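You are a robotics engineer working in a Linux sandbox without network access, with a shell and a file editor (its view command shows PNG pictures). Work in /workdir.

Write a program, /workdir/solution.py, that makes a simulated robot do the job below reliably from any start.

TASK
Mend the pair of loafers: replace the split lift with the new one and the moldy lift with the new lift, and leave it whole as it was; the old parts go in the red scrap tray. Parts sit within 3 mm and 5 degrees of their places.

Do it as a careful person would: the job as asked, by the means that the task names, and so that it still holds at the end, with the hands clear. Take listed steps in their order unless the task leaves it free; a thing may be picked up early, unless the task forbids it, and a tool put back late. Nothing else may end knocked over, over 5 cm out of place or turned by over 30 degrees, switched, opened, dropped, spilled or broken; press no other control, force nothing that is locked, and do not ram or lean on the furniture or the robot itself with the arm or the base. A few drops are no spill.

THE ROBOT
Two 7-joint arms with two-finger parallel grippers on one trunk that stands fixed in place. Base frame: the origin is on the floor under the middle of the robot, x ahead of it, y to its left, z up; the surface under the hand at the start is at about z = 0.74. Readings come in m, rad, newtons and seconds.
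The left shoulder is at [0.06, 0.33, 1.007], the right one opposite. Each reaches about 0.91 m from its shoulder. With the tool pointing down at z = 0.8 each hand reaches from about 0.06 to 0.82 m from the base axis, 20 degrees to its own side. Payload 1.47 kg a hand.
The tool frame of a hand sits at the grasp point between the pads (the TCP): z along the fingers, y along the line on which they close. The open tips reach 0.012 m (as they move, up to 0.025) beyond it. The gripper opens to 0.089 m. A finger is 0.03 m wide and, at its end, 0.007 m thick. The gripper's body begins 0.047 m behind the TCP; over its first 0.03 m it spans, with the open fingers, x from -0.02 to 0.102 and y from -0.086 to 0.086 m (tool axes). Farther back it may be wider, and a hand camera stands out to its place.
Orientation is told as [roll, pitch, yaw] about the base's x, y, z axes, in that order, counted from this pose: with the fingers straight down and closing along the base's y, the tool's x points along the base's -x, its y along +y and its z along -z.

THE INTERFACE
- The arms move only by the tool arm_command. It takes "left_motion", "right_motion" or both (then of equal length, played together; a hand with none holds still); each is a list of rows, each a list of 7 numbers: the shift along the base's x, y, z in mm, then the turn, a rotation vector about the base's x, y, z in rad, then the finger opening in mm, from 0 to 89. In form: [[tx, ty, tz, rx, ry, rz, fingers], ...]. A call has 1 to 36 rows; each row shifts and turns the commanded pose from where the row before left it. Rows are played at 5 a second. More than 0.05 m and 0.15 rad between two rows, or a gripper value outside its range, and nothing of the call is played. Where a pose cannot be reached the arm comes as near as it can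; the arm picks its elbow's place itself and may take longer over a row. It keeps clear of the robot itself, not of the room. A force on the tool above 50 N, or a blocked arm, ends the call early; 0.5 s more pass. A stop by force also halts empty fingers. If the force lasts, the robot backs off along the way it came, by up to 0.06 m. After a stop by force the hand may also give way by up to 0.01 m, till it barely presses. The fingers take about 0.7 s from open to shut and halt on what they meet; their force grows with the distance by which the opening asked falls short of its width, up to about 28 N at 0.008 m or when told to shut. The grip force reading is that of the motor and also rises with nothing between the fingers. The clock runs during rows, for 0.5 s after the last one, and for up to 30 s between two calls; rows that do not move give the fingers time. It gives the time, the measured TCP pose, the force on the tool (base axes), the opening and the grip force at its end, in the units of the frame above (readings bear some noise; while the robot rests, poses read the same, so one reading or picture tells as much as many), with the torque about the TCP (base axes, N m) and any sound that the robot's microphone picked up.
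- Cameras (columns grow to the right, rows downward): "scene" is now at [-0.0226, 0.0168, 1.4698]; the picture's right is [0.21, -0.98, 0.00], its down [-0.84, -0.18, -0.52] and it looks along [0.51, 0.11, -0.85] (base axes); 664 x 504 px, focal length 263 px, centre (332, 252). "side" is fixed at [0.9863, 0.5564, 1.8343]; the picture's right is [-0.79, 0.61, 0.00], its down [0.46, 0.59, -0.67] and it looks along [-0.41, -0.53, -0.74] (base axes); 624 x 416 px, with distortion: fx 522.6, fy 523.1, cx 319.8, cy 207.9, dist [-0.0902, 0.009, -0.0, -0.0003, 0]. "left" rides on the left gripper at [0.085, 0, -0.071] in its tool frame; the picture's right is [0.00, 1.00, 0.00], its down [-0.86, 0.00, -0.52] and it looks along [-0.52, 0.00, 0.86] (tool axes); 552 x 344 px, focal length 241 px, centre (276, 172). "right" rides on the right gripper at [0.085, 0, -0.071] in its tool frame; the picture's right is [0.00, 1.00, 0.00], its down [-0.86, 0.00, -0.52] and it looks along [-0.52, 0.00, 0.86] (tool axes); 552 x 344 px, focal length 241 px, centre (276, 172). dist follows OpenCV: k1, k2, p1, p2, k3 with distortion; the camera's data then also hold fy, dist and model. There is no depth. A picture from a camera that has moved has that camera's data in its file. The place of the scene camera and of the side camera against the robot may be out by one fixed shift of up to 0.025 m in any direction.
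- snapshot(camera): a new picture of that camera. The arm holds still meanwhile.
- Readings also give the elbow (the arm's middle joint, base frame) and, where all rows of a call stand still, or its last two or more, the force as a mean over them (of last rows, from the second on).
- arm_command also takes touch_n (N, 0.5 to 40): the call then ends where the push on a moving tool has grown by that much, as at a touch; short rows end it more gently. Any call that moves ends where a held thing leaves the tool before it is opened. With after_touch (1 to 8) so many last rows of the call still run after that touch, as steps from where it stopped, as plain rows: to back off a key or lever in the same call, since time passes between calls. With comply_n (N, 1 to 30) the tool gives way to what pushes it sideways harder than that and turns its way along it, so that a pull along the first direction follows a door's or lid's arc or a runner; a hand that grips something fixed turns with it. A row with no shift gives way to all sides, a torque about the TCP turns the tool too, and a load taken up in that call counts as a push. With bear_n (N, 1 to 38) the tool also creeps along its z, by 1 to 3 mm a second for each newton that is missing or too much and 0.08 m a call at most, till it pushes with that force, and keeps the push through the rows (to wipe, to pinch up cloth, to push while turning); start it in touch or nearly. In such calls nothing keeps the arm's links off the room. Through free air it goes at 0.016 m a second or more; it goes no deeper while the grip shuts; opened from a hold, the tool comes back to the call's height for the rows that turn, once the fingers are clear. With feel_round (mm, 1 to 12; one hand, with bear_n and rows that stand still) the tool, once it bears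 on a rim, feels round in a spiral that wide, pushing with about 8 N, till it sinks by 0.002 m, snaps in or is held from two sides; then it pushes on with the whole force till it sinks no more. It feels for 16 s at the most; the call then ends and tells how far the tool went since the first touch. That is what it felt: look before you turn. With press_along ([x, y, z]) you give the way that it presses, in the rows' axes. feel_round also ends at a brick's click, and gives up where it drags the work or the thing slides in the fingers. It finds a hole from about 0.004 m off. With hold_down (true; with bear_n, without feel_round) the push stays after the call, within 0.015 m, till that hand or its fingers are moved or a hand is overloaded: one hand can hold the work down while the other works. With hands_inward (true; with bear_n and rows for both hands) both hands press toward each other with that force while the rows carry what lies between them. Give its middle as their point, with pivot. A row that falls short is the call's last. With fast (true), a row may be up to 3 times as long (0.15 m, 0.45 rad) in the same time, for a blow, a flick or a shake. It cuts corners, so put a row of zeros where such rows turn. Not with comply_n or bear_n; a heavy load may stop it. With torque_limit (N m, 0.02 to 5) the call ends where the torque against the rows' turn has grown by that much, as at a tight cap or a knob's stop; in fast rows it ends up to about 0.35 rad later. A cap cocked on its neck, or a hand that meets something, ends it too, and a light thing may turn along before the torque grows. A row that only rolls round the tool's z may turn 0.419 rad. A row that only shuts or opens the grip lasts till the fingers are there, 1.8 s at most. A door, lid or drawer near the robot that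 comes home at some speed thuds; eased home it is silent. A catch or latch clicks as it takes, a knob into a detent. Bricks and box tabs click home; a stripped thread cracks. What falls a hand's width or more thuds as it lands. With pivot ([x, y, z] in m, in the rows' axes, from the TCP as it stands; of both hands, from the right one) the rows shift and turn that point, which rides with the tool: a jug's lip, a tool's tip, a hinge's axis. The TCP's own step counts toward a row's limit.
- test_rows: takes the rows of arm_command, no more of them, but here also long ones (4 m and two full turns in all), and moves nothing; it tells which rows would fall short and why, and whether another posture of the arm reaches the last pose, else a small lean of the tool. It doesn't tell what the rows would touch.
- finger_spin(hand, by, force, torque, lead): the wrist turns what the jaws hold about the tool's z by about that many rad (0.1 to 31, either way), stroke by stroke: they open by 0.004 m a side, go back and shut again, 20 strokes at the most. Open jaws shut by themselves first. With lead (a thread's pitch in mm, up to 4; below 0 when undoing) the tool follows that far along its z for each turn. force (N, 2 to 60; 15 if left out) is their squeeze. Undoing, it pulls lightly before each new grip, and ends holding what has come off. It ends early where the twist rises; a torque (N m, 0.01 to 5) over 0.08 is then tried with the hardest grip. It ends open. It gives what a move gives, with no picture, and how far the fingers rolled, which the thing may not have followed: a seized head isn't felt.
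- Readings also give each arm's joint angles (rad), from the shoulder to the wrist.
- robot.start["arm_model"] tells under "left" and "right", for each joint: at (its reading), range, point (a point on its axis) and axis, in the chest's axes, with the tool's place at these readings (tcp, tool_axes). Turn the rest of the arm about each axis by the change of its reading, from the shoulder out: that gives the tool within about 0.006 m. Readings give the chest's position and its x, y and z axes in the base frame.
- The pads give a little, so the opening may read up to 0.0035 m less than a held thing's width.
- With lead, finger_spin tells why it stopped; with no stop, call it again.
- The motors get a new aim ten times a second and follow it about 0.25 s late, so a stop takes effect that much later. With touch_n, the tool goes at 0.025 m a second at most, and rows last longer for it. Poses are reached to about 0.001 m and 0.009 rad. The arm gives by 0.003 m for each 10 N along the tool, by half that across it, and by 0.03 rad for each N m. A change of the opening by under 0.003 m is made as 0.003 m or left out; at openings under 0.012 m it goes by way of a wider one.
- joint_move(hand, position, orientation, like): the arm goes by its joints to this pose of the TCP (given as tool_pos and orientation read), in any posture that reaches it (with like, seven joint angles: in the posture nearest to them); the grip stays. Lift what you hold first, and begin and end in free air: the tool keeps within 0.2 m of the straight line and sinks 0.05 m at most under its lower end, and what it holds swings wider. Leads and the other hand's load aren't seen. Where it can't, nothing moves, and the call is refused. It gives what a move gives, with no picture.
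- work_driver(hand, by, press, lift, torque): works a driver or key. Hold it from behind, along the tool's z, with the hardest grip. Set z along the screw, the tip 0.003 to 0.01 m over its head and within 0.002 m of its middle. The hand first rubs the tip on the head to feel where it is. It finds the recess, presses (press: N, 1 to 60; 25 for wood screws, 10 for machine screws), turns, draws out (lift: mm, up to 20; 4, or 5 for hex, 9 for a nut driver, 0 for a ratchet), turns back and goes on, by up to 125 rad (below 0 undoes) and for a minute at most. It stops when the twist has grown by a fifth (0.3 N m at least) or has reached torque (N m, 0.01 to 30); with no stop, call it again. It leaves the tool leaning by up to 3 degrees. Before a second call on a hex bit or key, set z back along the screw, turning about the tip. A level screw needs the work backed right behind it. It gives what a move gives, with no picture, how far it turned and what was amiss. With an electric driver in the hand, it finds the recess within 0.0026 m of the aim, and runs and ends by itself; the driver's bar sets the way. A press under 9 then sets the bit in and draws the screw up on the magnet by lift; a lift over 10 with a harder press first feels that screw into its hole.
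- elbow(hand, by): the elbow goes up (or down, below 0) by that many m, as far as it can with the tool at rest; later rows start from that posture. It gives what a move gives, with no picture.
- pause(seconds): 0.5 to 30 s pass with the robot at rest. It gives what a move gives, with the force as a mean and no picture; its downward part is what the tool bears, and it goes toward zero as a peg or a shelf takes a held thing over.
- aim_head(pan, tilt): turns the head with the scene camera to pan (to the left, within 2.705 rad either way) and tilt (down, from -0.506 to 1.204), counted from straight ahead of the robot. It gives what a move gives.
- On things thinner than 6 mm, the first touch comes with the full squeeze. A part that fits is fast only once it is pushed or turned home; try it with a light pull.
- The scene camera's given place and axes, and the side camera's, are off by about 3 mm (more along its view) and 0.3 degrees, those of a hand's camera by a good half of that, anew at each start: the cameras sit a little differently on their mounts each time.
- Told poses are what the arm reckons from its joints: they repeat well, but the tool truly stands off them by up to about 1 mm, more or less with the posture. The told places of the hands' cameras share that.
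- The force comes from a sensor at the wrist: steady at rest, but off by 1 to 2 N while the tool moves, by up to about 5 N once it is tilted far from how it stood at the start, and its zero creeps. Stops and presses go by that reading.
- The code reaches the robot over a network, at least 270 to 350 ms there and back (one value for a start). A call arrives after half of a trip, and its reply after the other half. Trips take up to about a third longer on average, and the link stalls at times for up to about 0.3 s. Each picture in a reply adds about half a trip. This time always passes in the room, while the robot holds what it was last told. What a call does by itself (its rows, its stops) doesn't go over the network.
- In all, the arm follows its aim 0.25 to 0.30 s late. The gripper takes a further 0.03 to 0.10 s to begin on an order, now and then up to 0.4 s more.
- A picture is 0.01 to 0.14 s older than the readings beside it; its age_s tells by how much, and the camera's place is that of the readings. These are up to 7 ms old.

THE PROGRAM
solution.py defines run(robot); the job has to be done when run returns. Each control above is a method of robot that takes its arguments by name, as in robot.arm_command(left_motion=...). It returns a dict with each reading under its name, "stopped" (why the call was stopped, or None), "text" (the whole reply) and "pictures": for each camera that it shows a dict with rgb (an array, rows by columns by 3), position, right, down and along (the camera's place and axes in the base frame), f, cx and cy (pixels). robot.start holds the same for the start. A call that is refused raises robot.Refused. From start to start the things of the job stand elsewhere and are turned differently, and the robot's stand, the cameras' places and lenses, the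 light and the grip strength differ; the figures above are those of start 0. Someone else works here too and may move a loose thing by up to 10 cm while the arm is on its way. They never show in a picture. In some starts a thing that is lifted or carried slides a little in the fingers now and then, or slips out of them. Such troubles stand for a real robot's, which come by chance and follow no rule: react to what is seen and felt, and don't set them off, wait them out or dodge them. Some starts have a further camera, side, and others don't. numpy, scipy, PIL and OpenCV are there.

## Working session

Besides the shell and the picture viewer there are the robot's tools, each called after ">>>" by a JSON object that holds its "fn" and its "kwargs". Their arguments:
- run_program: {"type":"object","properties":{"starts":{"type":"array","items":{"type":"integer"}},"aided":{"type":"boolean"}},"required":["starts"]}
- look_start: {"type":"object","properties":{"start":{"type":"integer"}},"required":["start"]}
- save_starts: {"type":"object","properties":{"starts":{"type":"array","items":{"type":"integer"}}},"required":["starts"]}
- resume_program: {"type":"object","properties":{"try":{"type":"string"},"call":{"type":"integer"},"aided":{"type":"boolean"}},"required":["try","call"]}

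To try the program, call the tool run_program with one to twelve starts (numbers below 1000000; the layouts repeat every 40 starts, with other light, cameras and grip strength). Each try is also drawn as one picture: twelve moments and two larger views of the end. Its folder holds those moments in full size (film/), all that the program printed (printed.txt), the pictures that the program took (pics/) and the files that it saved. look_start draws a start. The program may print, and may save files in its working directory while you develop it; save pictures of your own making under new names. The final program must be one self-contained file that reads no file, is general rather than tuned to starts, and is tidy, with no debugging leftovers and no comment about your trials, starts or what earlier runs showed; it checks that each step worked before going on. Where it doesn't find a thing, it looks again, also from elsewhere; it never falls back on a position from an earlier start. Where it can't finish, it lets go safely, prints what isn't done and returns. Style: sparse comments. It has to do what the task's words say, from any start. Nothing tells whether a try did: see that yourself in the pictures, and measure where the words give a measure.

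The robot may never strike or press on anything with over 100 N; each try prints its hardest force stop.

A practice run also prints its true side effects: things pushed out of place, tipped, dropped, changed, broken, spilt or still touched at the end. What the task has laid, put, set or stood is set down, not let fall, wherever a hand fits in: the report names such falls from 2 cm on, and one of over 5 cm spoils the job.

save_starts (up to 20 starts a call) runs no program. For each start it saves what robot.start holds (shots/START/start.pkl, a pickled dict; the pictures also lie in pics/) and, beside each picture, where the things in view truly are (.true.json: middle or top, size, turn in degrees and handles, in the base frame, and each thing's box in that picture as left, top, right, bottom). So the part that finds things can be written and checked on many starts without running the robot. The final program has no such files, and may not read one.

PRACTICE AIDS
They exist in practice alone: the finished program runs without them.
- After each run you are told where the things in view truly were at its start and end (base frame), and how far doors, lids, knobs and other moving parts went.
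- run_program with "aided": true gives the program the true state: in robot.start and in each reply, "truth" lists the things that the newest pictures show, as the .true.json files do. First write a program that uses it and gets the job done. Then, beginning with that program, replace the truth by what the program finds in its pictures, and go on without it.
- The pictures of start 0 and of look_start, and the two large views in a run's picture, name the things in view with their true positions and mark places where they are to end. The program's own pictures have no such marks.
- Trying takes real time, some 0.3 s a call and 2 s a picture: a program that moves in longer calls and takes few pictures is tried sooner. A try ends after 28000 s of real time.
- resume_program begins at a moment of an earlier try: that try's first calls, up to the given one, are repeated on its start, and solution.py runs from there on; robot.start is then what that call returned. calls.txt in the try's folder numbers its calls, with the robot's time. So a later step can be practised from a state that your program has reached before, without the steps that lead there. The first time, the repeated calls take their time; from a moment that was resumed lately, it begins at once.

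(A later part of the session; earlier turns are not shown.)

```bash
cd /workdir && cat p4_fit.py p5_find.py
```

```text
class Shape:
    """Edges of a thing: points, their tangents, and the way the wall faces for edges at a wall's foot."""

    def __init__(self, *loops):
        self.points, self.tangents, self.facing, self.wall = (np.concatenate(column) for column in zip(*loops))

    def visible(self, view, pose):
        """The edge points worth matching, their inward normals in the picture, and which are on the skyline."""
        points = pose.to_world(self.points)
        pixels = view.project(points)
        along = view.project(pose.to_world(self.points + 1e-3 * self.tangents)) - pixels
        normals = along[:, ::-1] * [1, -1] / np.maximum(np.linalg.norm(along, axis=1, keepdims=True), 1e-9)
        outward = pose.axes @ np.cross(self.tangents, UP).T
        wall_seen = np.einsum("ij,ji->i", view.eye - points, outward) > 0
        foot = view.project(pose.to_world(self.points - self.wall[:, None] * UP))
        crowded = wall_seen & (self.wall > 0) & (np.abs(np.sum((foot - pixels) * normals, axis=1)) < 3.5)
        keep = view.sees(points) & np.where(self.facing, wall_seen, ~crowded)
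        return self.points[keep], normals[keep], ~(wall_seen & (self.wall > 0))[keep]


def loop(corners, z, step=0.002, foot=False, wall=0.0):
    """Evenly spaced edge points round an anticlockwise polygon."""
    corners = np.asarray(corners, float)
    sides = np.roll(corners, -1, axis=0) - corners
    lengths = np.linalg.norm(sides, axis=1)
    ends = np.cumsum(lengths)
    count = int(round(ends[-1] / step))
    run = (np.arange(count) + 0.5) * ends[-1] / count
    side = np.searchsorted(ends, run)
    tangents = sides[side] / lengths[side, None]
    points = corners[side] + tangents * (run - ends[side] + lengths[side])[:, None]
    return prism(points, z), prism(tangents, 0.0), np.full(count, foot), np.full(count, wall)


def rectangle(x0, x1, y0, y1):
    return np.array([[x0, y0], [x1, y0], [x1, y1], [x0, y1]])


def arc(centre, radius, first, last, count):
    angles = np.linspace(first, last, count)
    return np.c_[np.cos(angles), np.sin(angles)] * radius + centre


def slab(outline, height, step=0.002):
    return loop(outline, height, step, wall=height), loop(outline, 0.0, step, foot=True)


def edge_profiles(view, pixels, normals, radius):
    offsets = np.arange(-radius - 0.5, radius + 0.51, 0.5)
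    tones = view.read(view.tone, pixels[:, None] + normals[:, None] * offsets[:, None])
    return offsets[1:-1], np.linalg.norm(tones[:, 2:] - tones[:, :-2], axis=2)


def search(view, shape, pose, colour=None, **ranges):
    """The best edge match on a grid of shifts (x, y, z) and turns (pitch, roll, yaw) round a pose.

    With a colour, that should also fill the shape and end at its skyline.
    """
    points, normals, skyline = shape.visible(view, pose)
    if len(points) < 15:
        return pose
    grids = np.meshgrid(*(ranges.get(name, [0.0]) for name in FREEDOMS), indexing="ij")
    moves = np.stack(grids, axis=-1).reshape(-1, 6)
    moved = np.einsum("mij,nj->mni", turn(moves[:, 3:]), points) + moves[:, None, :3]
    pixels = view.project(pose.to_world(moved))
    slope = np.linalg.norm(view.read(view.tone, pixels + normals) - view.read(view.tone, pixels - normals), axis=2)
    score = slope / (slope + 2.0)
    if colour is not None and np.isfinite(colour).all():
        alike = np.exp(-np.sum(((view.tint - colour) / np.float32([2.0, 0.33, 0.13])) ** 2, axis=2))
        inner, outer = (view.read(alike, pixels + way * normals) for way in (2.2, -2.2))
        score += 0.7 * (inner + np.where(skyline, -outer, outer))
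    score *= (view.read(view.clear, pixels + normals) > 0.99) & (view.read(view.clear, pixels - normals) > 0.99)
    return pose.moved(moves[np.argmax(np.mean(score, axis=1))])


def fit(views, shape, pose, radii=(3, 2, 2, 1.5), **spread):
    """Pull a pose onto the pictures' edges; spread names what may change, and by about how much.

    Returns the pose and the share of the outline that found a sharp edge.
    """
    free = [FREEDOMS.index(name) for name in spread]
    stiffness = np.diag(1 / np.array(list(spread.values())) ** 2)
    total, support = np.zeros(len(free)), 0.0
    for radius in radii:
        rows, misses, weights = [], [], []
        for view in views:
            points, normals, _ = shape.visible(view, pose)
            if len(points) < 8:
                continue
            pixels = view.project(pose.to_world(points))
            offsets, slope = edge_profiles(view, pixels, normals, radius + 0.5)
            best = 1 + np.argmax((slope * np.exp(-0.5 * (offsets / (1.2 * radius)) ** 2))[:, 1:-1], axis=1)
            before, peak, after = (slope[np.arange(len(best)), best + k] for k in (-1, 0, 1))
            crest = np.clip(0.25 * (after - before) / np.maximum(2 * peak - before - after, 1e-3), -0.5, 0.5)
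            misses.append(offsets[best] + crest)
            weights.append(peak ** 2 / (peak ** 2 + 0.3) * (peak > 0.9 * np.maximum(before, after)))
            nudged = [view.project(pose.moved(1e-4 * np.eye(6)[k]).to_world(points)) for k in free]
            rows.append(np.sum((np.array(nudged) - pixels) * normals, axis=2).T / 1e-4)
        if not rows:
            return pose, 0.0
        rows, misses, weights = np.concatenate(rows), np.concatenate(misses), np.concatenate(weights)
        step = np.zeros(len(free))
        for scale in (radius, 0.6 * radius, 0.35 * radius):
            trust = weights / (1 + ((misses - rows @ step) / scale) ** 2) ** 2
            step = np.linalg.solve(rows.T * trust @ rows + stiffness, rows.T @ (trust * misses) - stiffness @ total)
        total += step
        move = np.zeros(6)
        move[free] = step
        pose = pose.moved(move)
        support = np.mean(weights * (np.abs(misses - rows @ step) < 1.0))
    return pose, support


def stencil(res, half, yaw, *regions):
    """A top-view kernel from (polygon, weight) pairs, later ones painted over earlier ones."""
    count = int(half / res)
    kernel = np.zeros((2 * count + 1, 2 * count + 1), np.float32)
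    for polygon, weight in regions:
        corners = (polygon @ about_z(yaw)[:2, :2].T / res + count) * 16
        cv2.fillPoly(kernel, [np.round(corners).astype(np.int32)], weight, shift=4)
    return kernel


def peaks(image, grid, half, regions, turns, count):
    """Best matches in a top view of: mean over the +1 regions less mean over the -1 regions."""
    res = grid[0, 1, 0] - grid[0, 0, 0]
    scores = []
    for yaw in turns:
        kernel = stencil(res, half, yaw, *regions)
        kernel = (kernel > 0) / np.sum(kernel > 0) - (kernel < 0) / np.sum(kernel < 0)
        scores.append(cv2.filter2D(image.astype(np.float32), -1, kernel.astype(np.float32),
                                   borderType=cv2.BORDER_CONSTANT))
    best, which = np.max(scores, axis=0), np.argmax(scores, axis=0)
    rows, columns = np.nonzero((best == ndimage.maximum_filter(best, int(half / res))) & (best > 0.05))
    order = np.argsort(-best[rows, columns])[:count]
    return [(best[r, c], Pose.flat(grid[r, c], turns[which[r, c]])) for r, c in zip(rows[order], columns[order])]


# Parts: origin under the middle, +y towards the round end. Stand: origin on the bench between the heels, +y rearward.
OUTLINE = np.r_[[[-0.025, -0.028], [0.025, -0.028]], arc([0, 0.002], 0.026, 0, np.pi, 33)]
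HOLES = ([0.0, 0.010], [0.0, -0.014])
LIFT, CAP = 0.009, 0.010
HEELS = (-0.068, 0.068)
SEAT, PINS = 0.098, 0.026
PLATE = rectangle(-0.11, 0.11, -0.17, 0.078)
LABEL = rectangle(-0.08, 0.08, 0.041, 0.074)
PLATE_TOP = 0.011
BACKDROP = -0.24  # beyond the toes stand the instruction cards
SHOE = np.array([[0.03, 0.03], [0.027, -0.05], [0.016, -0.12], [0.016, -0.2], [0.045, -0.228], [0.085, -0.228],
                 [0.112, -0.19], [0.114, -0.12], [0.106, -0.05], [0.105, 0.02], [0.09, 0.043], [0.048, 0.043]])
SHOES = SHOE, SHOE * [-1, 1]
TRAY = rectangle(-0.075, 0.075, -0.045, 0.045)
TRAY_FLOOR, TRAY_RIM = 0.004, 0.024

FACE = mesh([-0.018, -0.012, -0.007, 0.007, 0.012, 0.018], np.linspace(-0.022, 0.016, 8)).reshape(-1, 3)
HALO = loop(OUTLINE * 1.33, 0.0, 0.006)[0][:, :2]
FOOTPRINT = np.concatenate([loop(OUTLINE * share, 0.0)[0] for share in (0.96, 0.7, 0.4)])
AROUND_STAND = np.array([p for p in mesh(np.arange(-0.19, 0.24, 0.01), np.arange(-0.12, 0.21, 0.01)).reshape(-1, 3)
                         if abs(p[0]) > 0.125 or p[1] > 0.09])
STAND_SHAPE = Shape(loop(LABEL, PLATE_TOP, 0.004),
                    *(loop(OUTLINE + [x, 0], SEAT + 2 * LIFT + CAP, 0.004) for x in HEELS))
TRAY_SHAPE = Shape(loop(TRAY, TRAY_RIM, 0.004, wall=TRAY_RIM), loop(TRAY, 0.0, 0.004, foot=True))
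LIFT_SHAPE = Shape(*slab(OUTLINE, LIFT), *(loop(arc(hole, 0.003, 2 * np.pi, 0, 17)[:-1], LIFT) for hole in HOLES))
CAP_SHAPE = Shape(*slab(OUTLINE * 0.972, CAP))  # black things look a little small

AS_IS = Pose(np.zeros(3), np.eye(3))
ON_EDGE = Pose([0.0, CAP / 2, 0.028], turn([np.pi / 2, 0.0, 0.0]))
OTHER_FACE = Pose([0.0, 0.0, CAP], turn([0.0, np.pi, 0.0]))


def skin():
    """Points on a part's faces and wall, about its middle, and the outward area that each stands for, in face areas."""
    face = mesh(np.linspace(-0.022, 0.022, 7), np.linspace(-0.0245, 0.0245, 8)).reshape(-1, 3)
    face = face[np.hypot(face[:, 0], np.maximum(face[:, 1] - 0.002, 0)) < 0.025]
    rim, tangents = loop(OUTLINE, 0.0, 0.007)[:2]
    upward = np.tile(UP / len(face), (len(face), 1))
    points = np.r_[face + LIFT / 2 * UP, face - LIFT / 2 * UP, rim]
    return points, np.r_[upward, -upward, 0.025 * np.cross(tangents, UP)]


SKIN, SKIN_AREAS = skin()


def thickness(kind):
    return CAP if kind == "heel cap" else LIFT


def shape_of(kind):
    return CAP_SHAPE if kind == "heel cap" else LIFT_SHAPE


def grid_round(centre, half, res, z):
    steps = np.arange(-half, half + res / 2, res)
    return mesh(centre[0] + steps, centre[1] + steps, z)


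def find_stand(view):
    """The stand, told by its light label on a dark plate with two soles and two black caps beyond it."""
    grid = grid_round(view.eye, 0.5, 0.004, TABLE + PLATE_TOP)
    lightness = (view.sample(view.tint, grid)[..., 0] - np.median(view.tint[..., 0])) * view.sees(grid)
    middle = LABEL.mean(axis=0)
    regions = (rectangle(-0.108, 0.108, 0.02, 0.078) - middle, -1), (LABEL - middle, 1)
    for _, label in peaks(lightness, grid, 0.12, regions, np.arange(0, 2 * np.pi, np.pi / 36), 6):
        for half_turn in (0, np.pi):
            pose = label.moved([0, 0, -PLATE_TOP, 0, 0, half_turn]).moved([0, -middle[1], 0, 0, 0, 0])
            pose = search(view, STAND_SHAPE, pose,
                          x=either_way(0.006, 0.003), y=either_way(0.009, 0.003), yaw=either_way(0.06, 0.03))
            pose, support = fit([view], STAND_SHAPE, pose, x=0.01, y=0.01, yaw=0.1)
            paper = view.colour(pose.to_world(FACE * [3.5, 0.7, 1] + [0, 0.06, PLATE_TOP]))
            caps, soles = (np.array([view.colour(pose.to_world(FACE + [x, y, z])) for x in HEELS]) - paper
                           for y, z in ((0, SEAT + 2 * LIFT + CAP), (-0.07, SEAT)))
            if support > 0.55 and np.all(caps[:, 0] < -0.85) and np.all((soles - caps)[:, 1] > 0.45):
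                return pose
    return None


def find_tray(view):
    """The red tray and how well its edges matched, or None."""
    grid = grid_round(view.eye, 0.4, 0.003, TABLE + TRAY_RIM / 2)
    red = view.sample(view.shows("tray"), grid) + 0.4 * ~view.sees(grid)
    regions = (TRAY * [1.2, 1.33], -1), (TRAY, 1)
    view = view.silhouette("tray")
    found = []
    for score, pose in peaks(red, grid, 0.11, regions, np.arange(0, np.pi, np.pi / 30), 2):
        steps = either_way(0.012, 0.002)
        pose = search(view, TRAY_SHAPE, pose.at_height(TABLE), x=steps, y=steps, yaw=steps[::2] * 8)
        pose, support = fit([view], TRAY_SHAPE, pose, x=0.01, y=0.01, yaw=0.1)
        if score > 0.35 and support > 0.4:
            found.append((score * support * view.sees(pose.to_world(TRAY_SHAPE.points)).mean(), pose))
    return max(found, key=lambda item: item[0], default=None)


def lies_in_tray(view, pose):
    """Whether something covers the tray's floor at that pose, with red showing round it."""
    red, face = view.shows("tray"), pose.to_world(FACE + LIFT * UP)
    return view.sample(red, face).mean() < 0.3 and view.sample(red, pose.to_world(prism(HALO, 0.0))).mean() > 0.25


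def either_way(span, step):
    return np.linspace(-span, span, 2 * round(span / step) + 1)


def refine(view, kind, pose, across=0.004, along=0.004, swing=0.18):
    """Fit a part near a pose, in its own plane. Returns a quality from 0 to 1, and the pose."""
    shape, colour = shape_of(kind), view.colour(pose.to_world(FACE + thickness(kind) * UP))
    pose = search(view, shape, pose, colour,
                  x=either_way(across, 0.0014), y=either_way(along, 0.0014), yaw=either_way(swing, 0.06))
    pose, support = fit([view], shape, pose, x=across + 1e-6, y=along, yaw=0.1)
    face = pose.to_world(FACE + thickness(kind) * UP)
    halo = pose.to_world(prism(HALO, thickness(kind) / 2))
    alike = np.abs(view.sample(view.tint, halo) - view.colour(face)) < [0.25, 0.15, 0.07]
    in_view = view.sees(pose.to_world(shape.points)).mean()
    coloured = np.mean(view.sample(view.shows(kind), face))
    return support * np.sqrt(in_view * coloured) * (1 - np.all(alike, axis=1).mean()), pose


def find_parts(view, kind, centre, half, level=TABLE):
    """Parts of that kind that lie flat at a level within a square, as (quality, pose), best first."""
    grid = grid_round(centre, half + 0.05, 0.002, level + thickness(kind))
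    top = view.sample(view.shows(kind), grid)
    matched = peaks(top, grid, 0.05, ((OUTLINE * 1.3, -1), (OUTLINE, 1)), TURNS, 5)
    found = [refine(view, kind, pose.at_height(level)) for score, pose in matched if score > 0.35]
    return sorted((item for item in found if item[0] > 0.35), key=lambda item: -item[0])


def triangulate(views, kind, pose):
    """Fit a part's height and tilt as well, from several views. Returns a quality and the pose."""
    top = thickness(kind) * UP
    for slack in (0.01, 0.004, 0.004):
        sightings = [(*refine(view, kind, pose, slack, slack), view) for view in views]
        sightings.sort(key=lambda item: -item[0])
        sightings = [item for item in sightings if item[0] > max(0.25, 0.55 * sightings[0][0])]
        if len(sightings) < 2:
            return (0.6 * sightings[0][0], sightings[0][1]) if sightings else (0.0, pose)
        points = np.array([seen.to_world(top) for _, seen, _ in sightings])
        rays = points - [view.eye for _, _, view in sightings]
        across = np.array([1.002 * np.eye(3) - np.outer(ray, ray) / (ray @ ray) for ray in rays])
        centre = np.linalg.solve(across.sum(axis=0), np.einsum("nij,nj->i", across, points))
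        aligned = [view.shifted(weight @ (centre - point))
                   for (_, _, view), weight, point in zip(sightings, across, points)]
        pose, support = fit(aligned, shape_of(kind), sightings[0][1].shifted(centre - points[0]),
                            x=0.002, y=0.002, pitch=0.1, roll=0.1, yaw=0.1)
    return (2 * sightings[0][0] + sightings[1][0]) / 3 * (0.68 + 0.45 * support), pose


def evidence(view, kind, stand):
    """From +1 where the picture has that kind's colour to -1 where it has not; 0 where it cannot tell."""
    image, most = 2 * view.shows(kind) - view.clear, np.ones_like(view.clear)
    if kind == "heel cap":
        view.paint(most, stand.to_world(prism(PLATE * 1.02, 0.0, PLATE_TOP)), 0.0)
        view.paint(most, stand.to_world(prism(LABEL, PLATE_TOP)), 1.0)
    image = np.minimum(image, most)
    for shoe in SHOES:
        view.paint(image, stand.to_world(prism(shoe, 0.03, 0.125)), 0.0)
    return cv2.GaussianBlur(image, (0, 0), 1.0)


def orient(views, images, centre):
    """The pose, at any angle, in which a part near that point best covers the evidence in all views."""
    random = np.random.default_rng(0)
    places, spins = random.normal(centre, 0.009, (5000, 3)), Rotation.random(5000, random_state=0).as_matrix()
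    for spread in 0.8 ** np.arange(11):
        points = SKIN @ spins.transpose(0, 2, 1) + places[:, None]
        sunk, strayed = TABLE - 0.004 - points[..., 2].min(axis=1), np.linalg.norm(places - centre, axis=1) - 0.02
        score = -100 * len(views) * (np.maximum(0, sunk) + np.maximum(0, strayed))
        for view, image in zip(views, images):
            sights = 0.35 * (view.eye - places) / np.sum((view.eye - places) ** 2, axis=1, keepdims=True)
            facing = np.maximum(0, np.einsum("mi,mij->mj", sights, spins) @ SKIN_AREAS.T)
            score += np.sum(view.sample(image, points) * facing, axis=1)
        kept = np.argsort(-score)[:150].repeat(8)
        best = Pose(places[kept[0]], spins[kept[0]])
        places = random.normal(places[kept], 0.005 * spread)
        spins = turn(random.normal(0, 0.25 * spread, (len(kept), 3))) @ spins[kept]
    return best.moved([0, 0, 0, 0, np.pi * (best.axes[2, 2] < 0), 0]).moved([0, 0, -LIFT / 2, 0, 0, 0])


def locate(views, kind, stand):
    """Poses of the loose parts of that kind on which several views agree, best first."""
    found = [item for view in views for level in (TABLE + 0.005, TABLE + SEAT)
             for item in find_parts(view, kind, stand.place, 0.33, level)]
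    scored = [triangulate(views, kind, pose) for pose in distinct(found)]
    images, grid = [evidence(view, kind, stand) for view in views], grid_round(stand.place, 0.36, 0.004, TABLE + 0.018)
    votes = sum(view.sample(image, grid) for view, image in zip(views, images))
    votes = votes / (1 + sum(view.sees(grid) for view in views))
    votes = np.maximum(votes, 0) * (stand.to_local(grid)[..., 1] > BACKDROP)
    for share, blob in peaks(votes, grid, 0.05, ((OUTLINE * 1.7, -1), (OUTLINE * 0.8, 1)), [0.0], 9):
        if share > 0.15:
            pose = orient(views, images, blob.place)
            scored.append(triangulate(views, kind, pose))
            if 0.2 < scored[-1][0] < 0.8:
                scored += [triangulate(views, kind, pose.moved([0, 0, 0, 0, 0, spin]))
                           for spin in np.arange(1, 6) * np.pi / 3]
    return distinct([item for item in scored if item[0] > 0.42])


def distinct(scored):
    """The poses of (quality, pose) pairs, best first, without those that repeat a better one."""
    poses = []
    for _, pose in sorted(scored, key=lambda item: -item[0]):
        if all(np.linalg.norm(pose.place - other.place) > 0.03 for other in poses):
            poses.append(pose)
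    return poses


def greenness(views, seat):
    """How green the back of a heel is; it tells the moldy one from the split one."""
    back = arc([0, 0.002], 0.026, 0.7, np.pi - 0.7, 15)
    wall = seat.to_world([prism(back, z) for z in np.linspace(0, 2 * LIFT, 10)])
    greens = [np.max(np.mean(view.sample(view.tint, wall)[..., 2], axis=1)) for view in views
              if view.sees(wall).all() and seat.to_local(view.eye)[1] > 0.1]
    return np.mean(greens) if greens else 0.0


def shows_holes(view, pose):
    """Whether two dark pin holes show on top, as they do on a cap that lies on its tread."""
    circles = [[prism(arc(hole, radius, 0, 2 * np.pi, 12), CAP) for hole in HOLES] for radius in (0.001, 0.0055)]
    middle, ring = view.sample(view.tint, pose.to_world(circles))
    return np.median(ring[..., 0]) - np.mean(middle[..., 0]) > 0.35


def kind_of_lift(view, pose):
    _, warmth, green = view.colour(pose.to_world(FACE + LIFT * UP))
    return "moldy lift" if green > 0.03 else "brown lift" if warmth > 0.3 else "split lift"
```

```bash
cd /workdir && cat p2_arm.py p6_room.py; sed -n 316,336p p7_job.py; cat build.sh; cat dbg.py; cat runs/032_start754/pics/441_left.json
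```

```text
class Arm:
    """One arm: keeps track of the commanded pose and turns goals into rows."""

    def __init__(self, robot, name):
        self.robot, self.name = robot, name
        self.state = robot.start
        self.chain = Chain(self.state["arm_model"][name], np.array(self.state["chest position"]),
                           np.array(self.state["chest axes"]))
        self.aim = self.tool
        self.aperture = 0.089
        self.holding = False
        self.sounds = []
        self.bench_tint = None
        self.lens, self.calibrated = LENS, False
        self.idle_force = np.zeros(3)

    def read(self, what):
        return np.array(self.state[f"{self.name}_{what}"])

    @property
    def tool(self):
        axes = Rotation.from_euler("xyz", self.read("orientation")).as_matrix() @ FINGERS_DOWN
        return Pose(self.read("tool_pos"), axes)

    @property
    def opening(self):
        return float(self.read("opening"))

    def look(self):
        view = View(self.robot.snapshot(camera=self.name)["pictures"][self.name], self.tool, self.lens, self.opening)
        if self.bench_tint is not None:
            view.tint -= self.bench_tint
        return view

    def reaches(self, pose):
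        """Whether the hand can work at that pose and come straight down to it."""
        return all(self.chain.solve(pose.shifted(rise * UP)) is not None for rise in (0.1, 0.0))

    def play(self, poses, **options):
        """Pass through the poses, one row each. Returns why the arm stopped early, or None."""
        for first in range(0, len(poses), 36):
            origin, rows = self.aim, []
            for pose in poses[first:first + 36]:
                spin = Rotation.from_matrix(pose.axes @ self.aim.axes.T).as_rotvec()
                rows.append(np.r_[1000 * (pose.place - self.aim.place), spin, 1000 * self.aperture].tolist())
                self.aim = pose
            self.state = self.robot.arm_command(**{f"{self.name}_motion": rows}, **options)
            self.sounds.append(str(self.state.get("heard")))
            stopped = self.state["stopped"] or ("out of reach" if "out of reach" in self.state["text"] else None)
            if stopped and "on the row's line" in stopped:
                line = self.aim.place - origin.place
                self.aim = origin.shifted(line * ((self.tool.place - origin.place) @ line) / max(line @ line, 1e-12))
            elif stopped:
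                self.aim = self.tool
            self.check_hold()
            if stopped:
                return stopped
        return None

    def check_hold(self):
        if self.holding and self.opening < 0.045:
            self.holding = False
            raise Trouble(f"a part slipped out of the {self.name} hand")

    def shift(self, by, step=0.02, **options):
        count = max(1, int(np.ceil(np.linalg.norm(by) / step)))
        return self.play([self.aim.shifted(by * (k + 1) / count) for k in range(count)], **options)

    def lower(self, z, force, step=0.005):
        """Go straight down to a height or a touch. Returns how far above that height the tool ends."""
        self.shift((z - self.aim.place[2]) * UP, step, touch_n=force)
        return self.tool.place[2] - z

    def fingers(self, aperture):
        self.aperture, self.idle_force = aperture, self.read("force")
        self.play([self.aim] * 4)
        return self.opening

    def go(self, goal, **options):
        """A short straight move, eased at both ends."""
        spin = Rotation.from_matrix(self.aim.axes.T @ goal.axes).as_rotvec()
        span = np.r_[self.aim.to_local(goal.place), spin]
        count = int(np.ceil(max(np.linalg.norm(span[:3]) / 0.03, np.linalg.norm(spin) / 0.12, 0.1))) + 1
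        speed = np.r_[0.5, np.ones(count - 2), 0.5]
        shares = np.cumsum(speed) / speed.sum()
        stopped = self.play([self.chain.within_reach(self.aim.moved(share * span)) for share in shares], **options)
        if stopped:
            trouble = OutOfReach if stopped == "out of reach" else Trouble
            raise trouble(f"the {self.name} arm stopped on its way: {stopped}")

    def posture(self, pose):
        joints = self.chain.solve(self.chain.within_reach(pose), margin=0.1)
        if joints is None:
            raise Trouble(f"the {self.name} hand cannot reach {np.round(pose.place, 3)}")
        return joints

    def route(self, first, last, splits=2):
        """Postures from one to another, with a stop wherever the tool would sag on the way."""
        start, middle, goal = (self.chain.forward(joints)[0] for joints in (first, (first + last) / 2, last))
        level = min(start.place[2], goal.place[2])
        if splits and middle.place[2] < level - 0.025:
            stop = self.chain.solve(self.chain.within_reach(middle.at_height(level)), margin=0.1)
            if stop is not None:
                return self.route(first, stop, splits - 1) + self.route(stop, last, splits - 1)[1:]
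        return [first, last]

    def sweep(self, start, goal):
        """The poses that the tool passes on a swing."""
        stops = self.route(self.posture(start), self.posture(goal))
        return [self.chain.forward(joints)[0] for leg in zip(stops, stops[1:]) for joints in np.linspace(*leg, 30)]

    def swing(self, goal):
        """A long move; going by the joints keeps the elbow up and in."""
        for joints in self.route(self.read("joint angles"), self.posture(goal))[1:]:
            try:
                self.jump(joints)
            except self.robot.Refused:
                for stage in np.linspace(self.read("joint angles"), joints, 4)[1:]:
                    self.jump(stage)

    def viewpoints(self, eye, target):
        """Poses that bring the camera near the eye point, with the target in view above the fingers, best first."""
        options = []
        inward = -about_z(self.chain.bearing(eye))[:, 0]
        for yaw in np.arange(0, 2 * np.pi, np.pi / 8):
            for lean in (0.0, 0.15, 0.3, 0.45):
                tool = Pose.hand(eye, yaw, lean).moved([*-LENS, 0, 0, 0])
                for back in (0.0, 0.03, -0.03, 0.06, -0.06, 0.1, -0.1, 0.15, 0.2):
                    sight = target - eye - back * inward
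                    askew = np.arccos(np.clip(sight @ tool.axes @ [-0.42, 0.0, 0.907] / np.linalg.norm(sight), -1, 1))
                    cost = abs(back) / 0.03 + (askew / 0.25) ** 2 + 0.7 * abs(wrap(yaw - self.aim.yaw))
                    options.append((cost, tool.shifted(back * inward)))
        options.sort(key=lambda option: option[0])
        return (tool for _, tool in options if self.chain.solve(tool) is not None)

    def jump(self, joints):
        tool = self.chain.forward(joints)[0]
        angles = Rotation.from_matrix(tool.axes @ FINGERS_DOWN).as_euler("xyz")
        self.state = self.robot.joint_move(hand=self.name, position=tool.place.tolist(), orientation=angles.tolist(),
                                           like=joints.tolist())
        self.aim = self.tool if self.state["stopped"] else tool
        self.check_hold()
        if self.state["stopped"]:
            raise Trouble(f"the {self.name} arm stopped on its way: {self.state['stopped']}")

    def rest(self):
        """Wait high in front of the shoulder, elbow in, out of the other arm's way."""
        self.jump(np.array([0.3, 0.1, 0.0, 0.9, 0.0, 1.1, 0.0]))

    def wake(self):
        """Come over the bench, fingers down and the last joint in the middle of its range."""
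        bearing = 0.5 * self.chain.sense
        self.swing(Pose.hand(self.chain.shoulder + about_z(bearing) @ [0.5, 0, 0.07], bearing + np.pi))


class Thing:
    """A loose part or the tray; its pose is None while it is not known."""

    def __init__(self, kind, pose=None, inverted=False):
        self.kind, self.pose, self.inverted = kind, pose, inverted
        self.tries = self.drags = 0
        self.outline, self.height = (TRAY, TRAY_RIM) if kind == "tray" else (OUTLINE, thickness(kind))

    @property
    def on_bench(self):
        return self.pose.place[2] < TABLE + 0.001 and self.pose.tilt < 0.01

    @property
    def on_edge(self):
        return self.pose.axes[2, 1] > 0.98

    def hull(self, margin=0.0):
        return self.pose.to_world(prism(self.outline + margin * np.sign(self.outline), 0.0, self.height))


def hand_points(opening, shut_to=None):
    """Points on the underside of the fingers, the gripper, its camera and the wrist, in the tool frame."""
    half, tip, across = opening / 2, tip_reach(opening), (-0.015, 0.0, 0.015)
    side = np.r_[box(across, np.linspace((shut_to or opening) / 2, half + 0.008, 5), (tip,)),
                 box(across, (half + 0.016,), (tip - 0.024,)),
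                 box(across, (half + 0.028, half + 0.042), (tip - 0.046,)),
                 box((-0.02, 0.02), (0.0, 0.02, 0.04, 0.055), (-0.047,)),
                 box((-0.04, 0.04), (0.0, 0.025, 0.05), (-0.09,)),
                 box((0.065, 0.09, 0.115), (0.0, 0.022), (-0.056,)),
                 prism(arc([0, 0], 0.052, 0, np.pi, 7), -0.14, -0.19),
                 prism(arc([0, 0], 0.12, 0, np.pi, 9), -0.25)]
    return np.r_[side, side * [1, -1, 1]]


class Grip:
    """A way to take a flat part by its edges: the tool's pose in the part's frame."""

    RIM = np.r_[OUTLINE, loop(OUTLINE, 0.0)[0][:, :2]]

    def __init__(self, yaw, lean=0.0, frame=AS_IS):
        axes = about_z(yaw)[:2, :2]
        rim, middle = self.RIM @ axes, (np.array([0.0, -0.002]) @ axes)[0]
        sides = [rim[sign * rim[:, 1] > np.max(sign * rim[:, 1]) - 2e-4] for sign in (-1, 1)]
        first, second = (side[np.argmin(np.abs(side[:, 0] - middle))] for side in sides)
        skew, self.width = np.abs(second - first)
        offset = -0.025 * lean
        pad = [*(axes @ (first + second) / 2), 0.002 + (0.015 - abs(offset)) * np.sin(abs(lean))]
        self.tool = frame @ Pose.hand(pad, yaw, lean).moved([-offset, 0, -tip_reach(self.width), 0, 0, 0])
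        self.wide, self.square = self.width + 0.015, self.width < 0.0525
        self.cost = 10 * abs(lean) + (2 + 100 * skew * (1 + 6 * abs(lean)) if self.width > 0.057 or skew > 0.003 else 0)
        self.points = self.tool.to_world(hand_points(self.wide, self.width))


class Room:
    """What stands how high on the bench, and how far a point is from it sideways."""

    RES = 0.002
    LEVELS = np.r_[np.arange(0.001, 0.03, 0.004), np.arange(0.035, 0.22, 0.012), 0.28]

    def __init__(self, stand, views, things):
        grid = grid_round(stand.place, 0.42, 2 * self.RES, TABLE)
        votes = []
        for view in views:
            bench, usable = view.shows("bench"), view.clear.copy()
            for thing in things:
                view.paint(bench, thing.hull(0.004), 1.0)
            for shoe in SHOES:
                view.paint(usable, stand.to_world(prism(shoe, 0.03, 0.125)), 0.0)
            votes.append(np.dstack([usable, usable * bench, usable * np.maximum(bench, view.shows("dark"))]))
        solid, heights = np.ones(grid.shape[:2], bool), np.zeros(grid.shape[:2], np.float32)
        for z in np.arange(0.0, 0.2, 0.012):
            seen, bench, empty = np.moveaxis(sum(v.sample(vote, grid + z * UP) for v, vote in zip(views, votes)), -1, 0)
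            if z == 0:
                bare = ndimage.binary_closing(bench > 0.45 * seen + 0.1)
            solid = ndimage.binary_opening(solid & (empty < 0.3 * seen + 0.1), np.ones((3, 3)))
            heights[solid] = z + 0.012
        self.corner = grid[0, 0, :2] - self.RES / 2
        self.fixed, self.bare = (np.kron(image, np.ones((2, 2))).astype(np.float32) for image in (heights, bare))
        self.stand = stand
        self.draw(self.fixed, stand, PLATE * 1.02, 0.0)
        self.draw(self.fixed, stand, rectangle(-0.3, 0.6, -0.6, BACKDROP), 0.27)
        for x, shoe in zip(HEELS, SHOES):
            self.draw(self.fixed, stand, shoe, SEAT + 0.02)
        for x in HEELS:
            self.draw(self.fixed, stand, OUTLINE + [x, 0], SEAT + 2 * LIFT + CAP)
        self.furnish(things)

    def draw(self, image, pose, outline, value):
        corners = (pose.to_world(prism(outline, 0.0))[:, :2] - self.corner) / self.RES
        cv2.fillPoly(image, [np.round(corners * 16).astype(np.int32)], float(value), shift=4)

    def signed_distance(self, mask):
        outside, inside = (cv2.distanceTransform(m.astype(np.uint8), cv2.DIST_L2, 5) for m in (~mask, mask))
        return np.clip(self.RES * (outside - inside), -0.05, 0.2)

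    def furnish(self, things):
        """Put the loose things on the map."""
        self.ground = np.zeros_like(self.fixed)
        self.draw(self.ground, self.stand, PLATE, PLATE_TOP)
        self.hazard = np.zeros_like(self.fixed)
        self.draw(self.hazard, self.stand, rectangle(-0.04, 0.04, -0.24, 0.04), 1)
        for thing in sorted(things, key=lambda thing: thing.kind != "tray"):
            self.draw(self.ground, thing.pose, thing.outline, thing.hull()[:, 2].max() - TABLE)
            if thing.kind == "tray":
                self.draw(self.ground, thing.pose, TRAY - 0.003 * np.sign(TRAY), TRAY_FLOOR)
                self.draw(self.hazard, thing.pose, TRAY + 0.015 * np.sign(TRAY), 1)
        heights = np.maximum(self.fixed, self.ground)
        self.gaps = np.array([self.signed_distance(heights > level) for level in self.LEVELS])
        self.elbow_room = self.signed_distance((heights > 0) | (self.bare < 0.5))
        self.tops = cv2.dilate(heights, cv2.getStructuringElement(cv2.MORPH_ELLIPSE, (13, 13)))

    def cells(self, points):
        columns, rows = np.moveaxis(np.round((points[..., :2] - self.corner) / self.RES).astype(int), -1, 0)
        return np.clip(rows, 0, len(self.fixed) - 1), np.clip(columns, 0, len(self.fixed) - 1)

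    def crowding(self, points):
        """A cost for each set of points that grows as its nearest point comes within 16 mm of something."""
        level = np.clip(np.searchsorted(self.LEVELS, points[..., 2] - TABLE) - 1, 0, len(self.LEVELS) - 1)
        gap = self.gaps[(level, *self.cells(points))].min(axis=-1)
        return (np.maximum(0, 0.016 - gap) / 0.004) ** 2

    def settle(self, seen):
        """How a part seen at about that pose lies: flat on the bench, or propped up; None if it cannot be there."""
        height = seen.place[2] - TABLE
        if height > 0.04 or seen.tilt > 0.22:
            return seen
        flat = Pose.flat([*seen.place[:2], TABLE], seen.yaw)
        under = self.ground[self.cells(flat.to_world(FOOTPRINT))]
        plane = linprog([0, 0, 1], A_ub=-(FOOTPRINT + UP), b_ub=-under, bounds=(None, None)).x
        if np.mean(under > 0) < 0.3 and plane[2] > 2 * height + 0.001:
            return flat
        if np.median(under) > height + 0.008:
            return None
        return flat.moved([0, 0, plane[2], np.arctan(plane[1]), -np.arctan(plane[0]), 0])

    def overhung(self, part):
        return self.fixed[self.cells(part.pose.to_world(FOOTPRINT))].max() > SEAT

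    def hazard_between(self, start, ends):
        """How much of each way leads over the tray or between the shoes, where a fallen part is hard to get."""
        ways = start + np.linspace(0, 1, 25)[:, None, None] * (ends - start)
        return self.hazard[self.cells(ways)].mean(axis=0) * np.linalg.norm((ends - start)[:, :2], axis=1)

    def rise_over(self, points):
        """How much higher the points have to be to pass over everything."""
        return np.max(TABLE + self.tops[self.cells(points)] - points[..., 2])
        return steps[np.argmin(costs), 0]

    def plan_drag(self, part, step):
        """The arm and the pose of its shut fingertips with which to slide a part, or None."""
        self.furnish(without=part)
        top = part.pose.to_world(part.height / 2 * UP) + (part.height / 2 + 0.02 * np.sin(part.pose.tilt) ** 2) * UP
        ahead, ways = step / np.linalg.norm(step) * (part.pose.tilt < 0.1), []
        leads = [0 * ahead, *(0.019 * about_z(angle) @ ahead for angle in (0.0, -0.3, 0.3, -0.6, 0.6, -0.9, 0.9))]
        for yaw, lean, lead in itertools.product(self.stand.yaw + TURNS, (0.0, 0.4, -0.4, 0.8, 1.05), leads):
            tool = Pose.hand(top + lead, yaw, lean).moved([0.015 * np.sign(lean), 0, -tip_reach(0.0), 0, 0, 0])
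            crowding = self.room.crowding(tool.to_world(hand_points(0.0)) + [[0 * step], [step]]).max()
            cost = crowding + 10 * abs(lean) + 200 * np.linalg.norm(lead)
            ways += [(cost + 2 * (arm is not self.arm), arm, tool) for arm in self.arms if crowding < 14]
        return next(((arm, tool) for _, arm, tool in sorted(ways, key=lambda way: way[0]) if arm.reaches(tool)), None)

    def drag(self, part, step):
        """Slide a part under the shut fingertips and look at the bench again; False if there is no way to."""
        plan = part.drags < 4 and np.linalg.norm(step) > 0.006 and self.plan_drag(part, step)
        if not plan:
            return False
        arm, tool = plan
cd /workdir; cat p[0-9]_*.py > clean.py
case "$1" in
final) cp clean.py solution.py;;
drop) cat clean.py dbg.py inject.py > solution.py; echo "SEED=${2:-0}" >> solution.py;;
test) cat clean.py dbg.py tests.py > solution.py; echo "TESTS='$2'; SEED=${3:-0}" >> solution.py;;
*) cat clean.py dbg.py > solution.py;;
esac
python -c "exec(open('/workdir/solution.py').read())"


import pickle, functools, traceback
LOG=[]; DEPTH=[0]; COB=[None]; TR=open('trace.txt','w'); TRUTH=[None]
def say(*a): print(*a,file=TR,flush=True)
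def _fmt(a):
    if isinstance(a,Pose): return f'P({a.place[0]:.4f},{a.place[1]:.4f},{a.place[2]:.4f};{np.degrees(a.yaw):.1f})'
    if isinstance(a,Thing): return f'{a.kind}@{a.pose and _fmt(a.pose)}'
    if isinstance(a,Grip): return f'G({np.degrees(a.tool.yaw):.0f},{a.tool.lean:.2f})'
    if isinstance(a,Arm): return a.name
    if isinstance(a,Heel): return 'H'+_fmt(a.pose)
    if isinstance(a,(tuple,list)): return '('+','.join(_fmt(x) for x in a[:6])+')'
    if isinstance(a,(float,np.floating)): return f'{a:.4f}'
    if isinstance(a,(np.ndarray,View)): return '.'
    return str(a)[:160]
def _trace(owner,name,skip=1,when=lambda r:True,extra=lambda a:''):
    f=owner[name] if isinstance(owner,dict) else getattr(owner,name)
    @functools.wraps(f)
    def g(*a,**k):
        if isinstance(a[0],Cobbler): COB[0]=a[0]
        DEPTH[0]+=1
        try: r=f(*a,**k)
        except Exception as e:
            DEPTH[0]-=1; c=COB[0]; say(' '*DEPTH[0]+f"{name} !! {type(e).__name__} {e} [t{c.arm.state['clock'] if c and c.arm else 0:.0f} pic{len(LOG)-1}]"); raise
        DEPTH[0]-=1
        c=COB[0]
        if when(r): say(f"{' '*DEPTH[0]}{name}{_fmt(a[skip:])} -> {_fmt(r)} {extra(a)} [t{c.arm.state['clock'] if c and c.arm else 0:.0f} pic{len(LOG)-1}]")
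        return r
    if isinstance(owner,dict): owner[name]=g
    else: setattr(owner,name,g)
for n in 'find_heels find_again plan_grip pick_up close plan_place set_down park scrap take_off put_on press has_slid sits_on recover drag sight'.split():
    if hasattr(Cobbler,n): _trace(Cobbler,n)
_trace(Cobbler,'survey',extra=lambda a:_fmt(a[0].loose)+_fmt(a[0].tray)); _trace(Cobbler,'calibrate',extra=lambda a:np.round(1000*(a[0].arm.lens-LENS),2))
_trace(Arm,'lower',extra=lambda a:np.round(a[0].read('force'),1)); _trace(globals(),'kind_of_lift'); _trace(globals(),'greenness')
_trace(globals(),'refine',when=lambda r:not any(f.name in('locate','find_parts','triangulate') for f in traceback.extract_stack()))
_trace(globals(),'lies_in_tray',extra=lambda a:(a[0].sample(a[0].shows('tray'),a[1].to_world(FACE+LIFT*UP)).mean().round(2),a[0].sample(a[0].shows('tray'),a[1].to_world(prism(HALO,0.))).mean().round(2)))
_shift=Arm.shift
def shift(self,by,*a,**k):
    r=_shift(self,by,*a,**k)
    if traceback.extract_stack()[-2].name=='press': say('     push',_fmt(self.tool),np.round(self.read('force'),1))
    return r
Arm.shift=shift
_play=Arm.play
def play(self,poses,**o):
    try: return _play(self,poses,**o)
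    finally:
        s=self.state
        if s.get('heard') or (s['stopped'] and "row's line" not in s['stopped']) or 'out of reach' in s['text']: say('   >>',s['clock'],s.get('heard'),s['stopped'],_fmt(self.tool),self.opening,np.round(self.read('force'),1),(s['text'].splitlines()[-3:],self.read('joint angles')) if 'out of reach' in s['text'] else '')
Arm.play=play
_jump=Arm.jump
def jump(self,q):
    t=self.state['clock']
    try: _jump(self,q)
    except Exception as e: say('   >> jump failed',type(e).__name__,e); raise
    finally:
        dq=np.abs(self.read('joint angles')-q).max(); e=np.linalg.norm(self.tool.place-self.aim.place)
        if dq>.3 or e>.003 or self.state['stopped'] or self.state.get('heard'): say('   >> jump',round(self.state['clock']-t,1),'dq',round(dq,2),'err',round(e,4),self.state['stopped'],self.state.get('heard'),_fmt(self.tool))
Arm.jump=jump
class Spy:
    def __init__(s,r): s.r=r
    def __getattr__(s,n): return getattr(s.r,n)
    def snapshot(s,camera):
        r=s.r.snapshot(camera=camera); c=COB[0]; a=c.arm; p=dict(r['pictures'][camera]); p['rgb']=cv2.imencode('.png',np.asarray(p['rgb']))[1]
        LOG.append(dict(tag=[f.name for f in traceback.extract_stack() if f.name not in('g','look','snapshot','hover')][-1],pic=p,tool=(a.tool.place,a.tool.axes),opening=a.opening,tint=a.bench_tint,lens=a.lens,
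            truth=r.get('truth'),held=c.held and (c.held.kind,c.grip and (c.grip.place,c.grip.axes)),t=a.state['clock'],arm=a.name,aim=(a.aim.place,a.aim.axes),q=a.read('joint angles'),stand=c.stand and (c.stand.place,c.stand.axes),tray=c.tray.pose and (c.tray.pose.place,c.tray.pose.axes)))
        return r
_run=run
def run(robot):
    try: _run(Spy(robot))
    finally: pickle.dump(LOG,open('log.pkl','wb'))
{"position": [0.3672, -0.2, 1.1287], "right": [-0.0014, -1.0, 0.0012], "down": [-0.9957, 0.0015, 0.093], "along": [-0.093, -0.0011, -0.9957], "f": 241.4, "cx": 276.0, "cy": 172.0, "age_s": 0.137}
```

```bash
cd /workdir && mkdir -p bak/032 && cp p[0-9]_*.py solution.py bak/032/ && sh build.sh && cat tests.py inject.py ev.py | head -150
```

```text
import random
FAKE=[False]
_sh=shows_holes
def shows_holes(view,pose):
    if pose.axes[2,1]>.9: FAKE[0]=False
    r=FAKE[0] or _sh(view,pose); say('    holes',r); return r
def _run(robot):
    rng=random.Random(int(1e6*abs(robot.start['left_tool_pos'][0]))+SEED)
    if 'resume85' in TESTS:
        globals()['find_stand']=lambda v:Pose.flat([.51,-.188,TABLE],0.)
        c=Cobbler(robot); c.loose=[Thing('new lift'),Thing('brown lift'),Thing('heel cap')]; c.find_heels()
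        heel=min(c.heels,key=lambda h:h.pose.place[0]); heel.missing=['heel cap','brown lift','new lift']; heel.spoilt=heel.clicked=False; heel.doubtful=True
        c.scrapped={k:Thing(k,Pose.flat([x,-.027,TABLE+TRAY_FLOOR],0.)) for k,x in zip(OLD,(.459,.516))}
        c.mend(heel); c.withdraw(); print('mended',heel.mended); return
    c=Cobbler(robot); c.find_heels(); heel=c.heels[rng.random()<.4]
    if 'flip' in TESTS:
        c.attempt(c.take_off,heel); heel.spoilt=False; FAKE[0]=True
        c.attempt(c.park,heel); c.mend(heel); print('cap back on:',heel.mended)
    if 'drag' in TESTS:
      for rep in range(2):
        for _ in range(4):
            if not c.held: c.attempt(c.pick_up,[p for p in c.loose if p.kind=='new lift'],heel)
        for _ in range(200):
            if rep==0: spot=c.tray.pose.moved([rng.choice([-1,1])*rng.uniform(.034,.043),rng.uniform(-.012,.012),.032,0,0,rng.uniform(0,6.28)])
            else: spot=c.tray.pose.moved([rng.uniform(-.06,.06),rng.choice([-1,1])*rng.uniform(.06,.076),.032,0,0,rng.uniform(0,6.28)])
            if (rep==0 or c.room.bare[c.room.cells(spot.place+1.4*(spot.place-c.tray.pose.place)*[1,1,0]/2)]>.5 or c.room.ground[c.room.cells(spot.place)]>0) and c.arm.reaches(spot@c.grip) and c.room.crowding(spot.to_world(c.grip.to_world(hand_points(.07))))<4: break
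        else: continue
        c.travel(spot@c.grip,.0); c.release(); part=Thing('new lift'); c.loose.append(part); c.held=None; c.survey(); say('DROPPED',_fmt(part), part.pose and c.tray.pose.to_local(part.pose.place))
        for _ in range(8):
            if not c.held: c.attempt(c.pick_up,[part],heel)
        print('got it:',bool(c.held),'drags',part.drags)
        for _ in range(3):
            if c.held: c.attempt(c.park,heel)
    if 'second' in TESTS:
        for _ in range(15):
            if not c.scrapped: c.attempt(c.step,heel)
        for rep in range(2):
            for _ in range(4):
                if not c.held: c.attempt(c.pick_up,[p for p in c.loose if p.kind=='new lift'],heel)
            side=-np.sign(c.tray.pose.to_local(list(c.scrapped.values())[0].pose.place)[0])
            for _ in range(2000):
                if rep==0: spot=c.tray.pose.moved([side*rng.uniform(.03,.043),rng.uniform(-.012,.012),.032,0,0,rng.uniform(0,6.28)])
                else: spot=c.stand.moved([rng.uniform(-.012,.012),rng.uniform(.02,.05),.15,0,0,rng.uniform(0,6.28)]); spot=spot if False else c.stand.moved([rng.uniform(-.01,.01),.072,.02,0,0,rng.uniform(0,6.28)])
                if c.arm.reaches(spot@c.grip) and c.room.crowding(spot.to_world(c.grip.to_world(hand_points(.07))))<8: break
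            else: continue
            c.travel(spot@c.grip,.05); c.arm.go(spot@c.grip); c.release(); part=Thing('new lift',spot.at_height(TABLE+PLATE_TOP) if rep else None); c.loose.append(part); c.held=None
            if rep: print('pushed in:',c.drag(part,-.04*c.stand.axes[:,1])); part.drags=0
            else: c.survey()
            say('DROPPED',_fmt(part), part.pose and c.stand.to_local(part.pose.place))
            for _ in range(8):
                if not c.held: c.attempt(c.pick_up,[part],heel)
            print('got it:',bool(c.held),'drags',part.drags)
            for _ in range(3):
                if c.held: c.attempt(c.park,heel)
    if 'prop' in TESTS:
        if rng.random()<.6: c.attempt(c.take_off,heel); heel.spoilt=False
        else: heel.missing=['new lift']; heel.spoilt=False; c.loose.pop(); c.survey(); c.loose=c.loose[:1]
        def fetch():
            for n in range(14):
                if c.held and c.arm.holding and (c.ready or n==0): return True
                c.attempt(c.step,heel)
            return False
        for rep in range(3):
            if not fetch(): break
            c.furnish(); spot=None
            for _ in range(4000):
                p=c.stand.to_world([rng.uniform(-.24,.28),rng.uniform(-.05,.2),0]); cell=c.room.cells(p)
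                if not 0<c.room.gaps[(1,*cell)]<.008 or c.room.tops[cell]>.07 or c.room.bare[c.room.cells(p+[[.05,0,0],[-.05,0,0],[0,.05,0],[0,-.05,0]])].sum()<1: continue
                s=Pose.flat(p+(c.room.tops[cell]+.02)*UP,rng.uniform(0,6.28))
                if c.arm.reaches(s@c.grip) and c.room.crowding(s.to_world(np.r_[FOOTPRINT,c.grip.to_world(hand_points(.07))]))<6: spot=s; break
            if not spot: break
            if not c.attempt(c.travel,spot@c.grip,.0): continue
            say('DROP',c.held.kind,0,np.round(c.stand.to_local(spot.place),3),'pic',len(LOG))
            c.release(); c.loose.append(Thing(c.held.kind)); c.held=None; c.ready=False; c.survey()
            ok=fetch(); print('got it:',ok)
            if not ok: break
    c.withdraw()


import random
RNG=random.Random(); PLAN=[None]; DROPS=[0]; P_DROP=0.3; MAX_DROPS=4
_close=Cobbler.close
def close(self,part,grip):
    ok=_close(self,part,grip)
    if RNG.random()<P_DROP and DROPS[0]<MAX_DROPS and not getattr(self,'_just',False): PLAN[0]=RNG.random()
    else: PLAN[0]=None
    self._just=False
    return ok
Cobbler.close=close
_jump2=Arm.jump
def jump2(self,q):
    if PLAN[0] is None or not self.holding: return _jump2(self,q)
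    f,PLAN[0]=PLAN[0],None; q0=self.read('joint angles'); DROPS[0]+=1; COB[0]._just=True
    if f>.1: _jump2(self,q0+(q-q0)*f*.85)
    way=self.chain.forward(q)[0].place-self.aim.place; way[2]=0; way*=min(1,.03/max(np.linalg.norm(way),1e-6))
    c=COB[0]; say('DROP',c.held.kind,round(f,2),np.round(c.stand.to_local(self.aim.place),3),'pic',len(LOG))
    self.holding=False; self.aperture=self.opening+.008
    self.play([self.aim.shifted(way*k) for k in (.3,.65,1,1)]); self.holding=True; self.fingers(.04)
Arm.jump=jump2
_run2=run
def run(robot):
    RNG.seed(int(1e6*abs(robot.start['left_tool_pos'][0]))+SEED); _run2(robot)
from dev import *
import re
# ev.py run : top-level steps merged with the true moves of loose things
run=sys.argv[1]; L=load(run); S=Pose(*L[3]['stand']); last={}; moves={}
for i,l in enumerate(L):
    for t in l['things']:
        n=tkind(t)
        if n in('new lift','heel cap','brown lift','split lift','moldy lift','red scrap tray'):
            c=np.array(t['centre']); known=last.setdefault(n,[])
            if (c[2]<.83 or np.hypot(*(c-l['T'].place)[:2])>.03) and l['tag']=='view_from' and all(np.linalg.norm(c-k)>.005 for k in known):
                if i>8: moves.setdefault(i,[]).append(f"      * {n} {np.round(1000*S.to_local(c)).astype(int)} tilt {t.get('tilt',0)}")
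                known.append(c)
lo,hi=(int(a) for a in sys.argv[2:4]) if len(sys.argv)>2 else (0,9999)
for s in open(f'runs/{run}/trace.txt'):
    m=re.search(r'pic ?(\d+)',s); i=int(m.group(1)) if m else None
    if i is not None:
        for k in sorted(moves):
            if k<=i:
                ms=moves.pop(k)
                if k>=lo and k<=hi: print('\n'.join(ms))
        cur=i
    if lo<=cur<=hi and (s[0]!=' ' or 'drag(' in s or '>>' in s or 'plan_grip' in s and 'V' in sys.argv) and not s.startswith('survey'):
        s=re.sub(r'HP\([^)]*\),?','',s); s=re.sub(r'P\(([-\d.]+),([-\d.]+),([-\d.]+);([-\d.]+)\)',lambda m:str(np.round(1000*S.to_local([float(m.group(k)) for k in (1,2,3)])).astype(int).tolist()).replace(' ',''),s)
        print(s.replace(' -> None','').replace('Trouble ','').rstrip()[:130])
```

>>> {"fn": "run_program", "kwargs": {"starts": [754], "aided": true}}

```text
start 754: the program ran to its end; ended at 659 s after 349 calls; force stops 0; side effects: none; picture: runs/033_start754/film.png
truly, at the start (base frame, m): new lift middle [0.768, -0.163, 0.744], turned -4.0 degrees; brown lift middle [0.628, -0.138, 0.851], turned -180.0 degrees; new lift middle [0.685, -0.025, 0.744], turned -14.0 degrees; brown lift middle [0.492, -0.138, 0.851], turned -180.0 degrees; black heel cap middle [0.628, -0.138, 0.861], turned -180.0 degrees; black heel cap middle [0.492, -0.138, 0.861], turned -180.0 degrees; split lift middle [0.628, -0.138, 0.842], turned -180.0 degrees; moldy lift middle [0.492, -0.138, 0.842], turned -180.0 degrees; red scrap tray top [0.45, 0.02, 0.744], turned -180.0 degrees; leaflet middle [0.585, -0.462, 0.873], turned 178.0 degrees; red scrap tray middle [0.45, 0.02, 0.752], turned -180.0 degrees
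truly, at the end (base frame, m): new lift middle [0.492, -0.138, 0.842], turned -180.0 degrees; brown lift middle [0.628, -0.138, 0.851], turned 180.0 degrees; new lift middle [0.629, -0.138, 0.842], turned -180.0 degrees; brown lift middle [0.492, -0.138, 0.851], turned 180.0 degrees; black heel cap middle [0.628, -0.138, 0.861], turned -180.0 degrees; black heel cap middle [0.492, -0.138, 0.861], turned 180.0 degrees; split lift middle [0.473, 0.02, 0.748], turned 180.0 degrees; moldy lift middle [0.416, 0.023, 0.748], turned 180.0 degrees; red scrap tray top [0.447, 0.02, 0.744], turned 180.0 degrees; red scrap tray middle [0.447, 0.02, 0.752], turned 180.0 degrees; leaflet middle [0.585, -0.462, 0.873], turned 178.0 degrees; sign mast middle [0.865, -0.2, 0.834], turned 0.0 degrees; medium post middle [0.845, -0.125, 0.778], turned -180.0 degrees
Both loafers are mended and the old lifts are in the tray.
```

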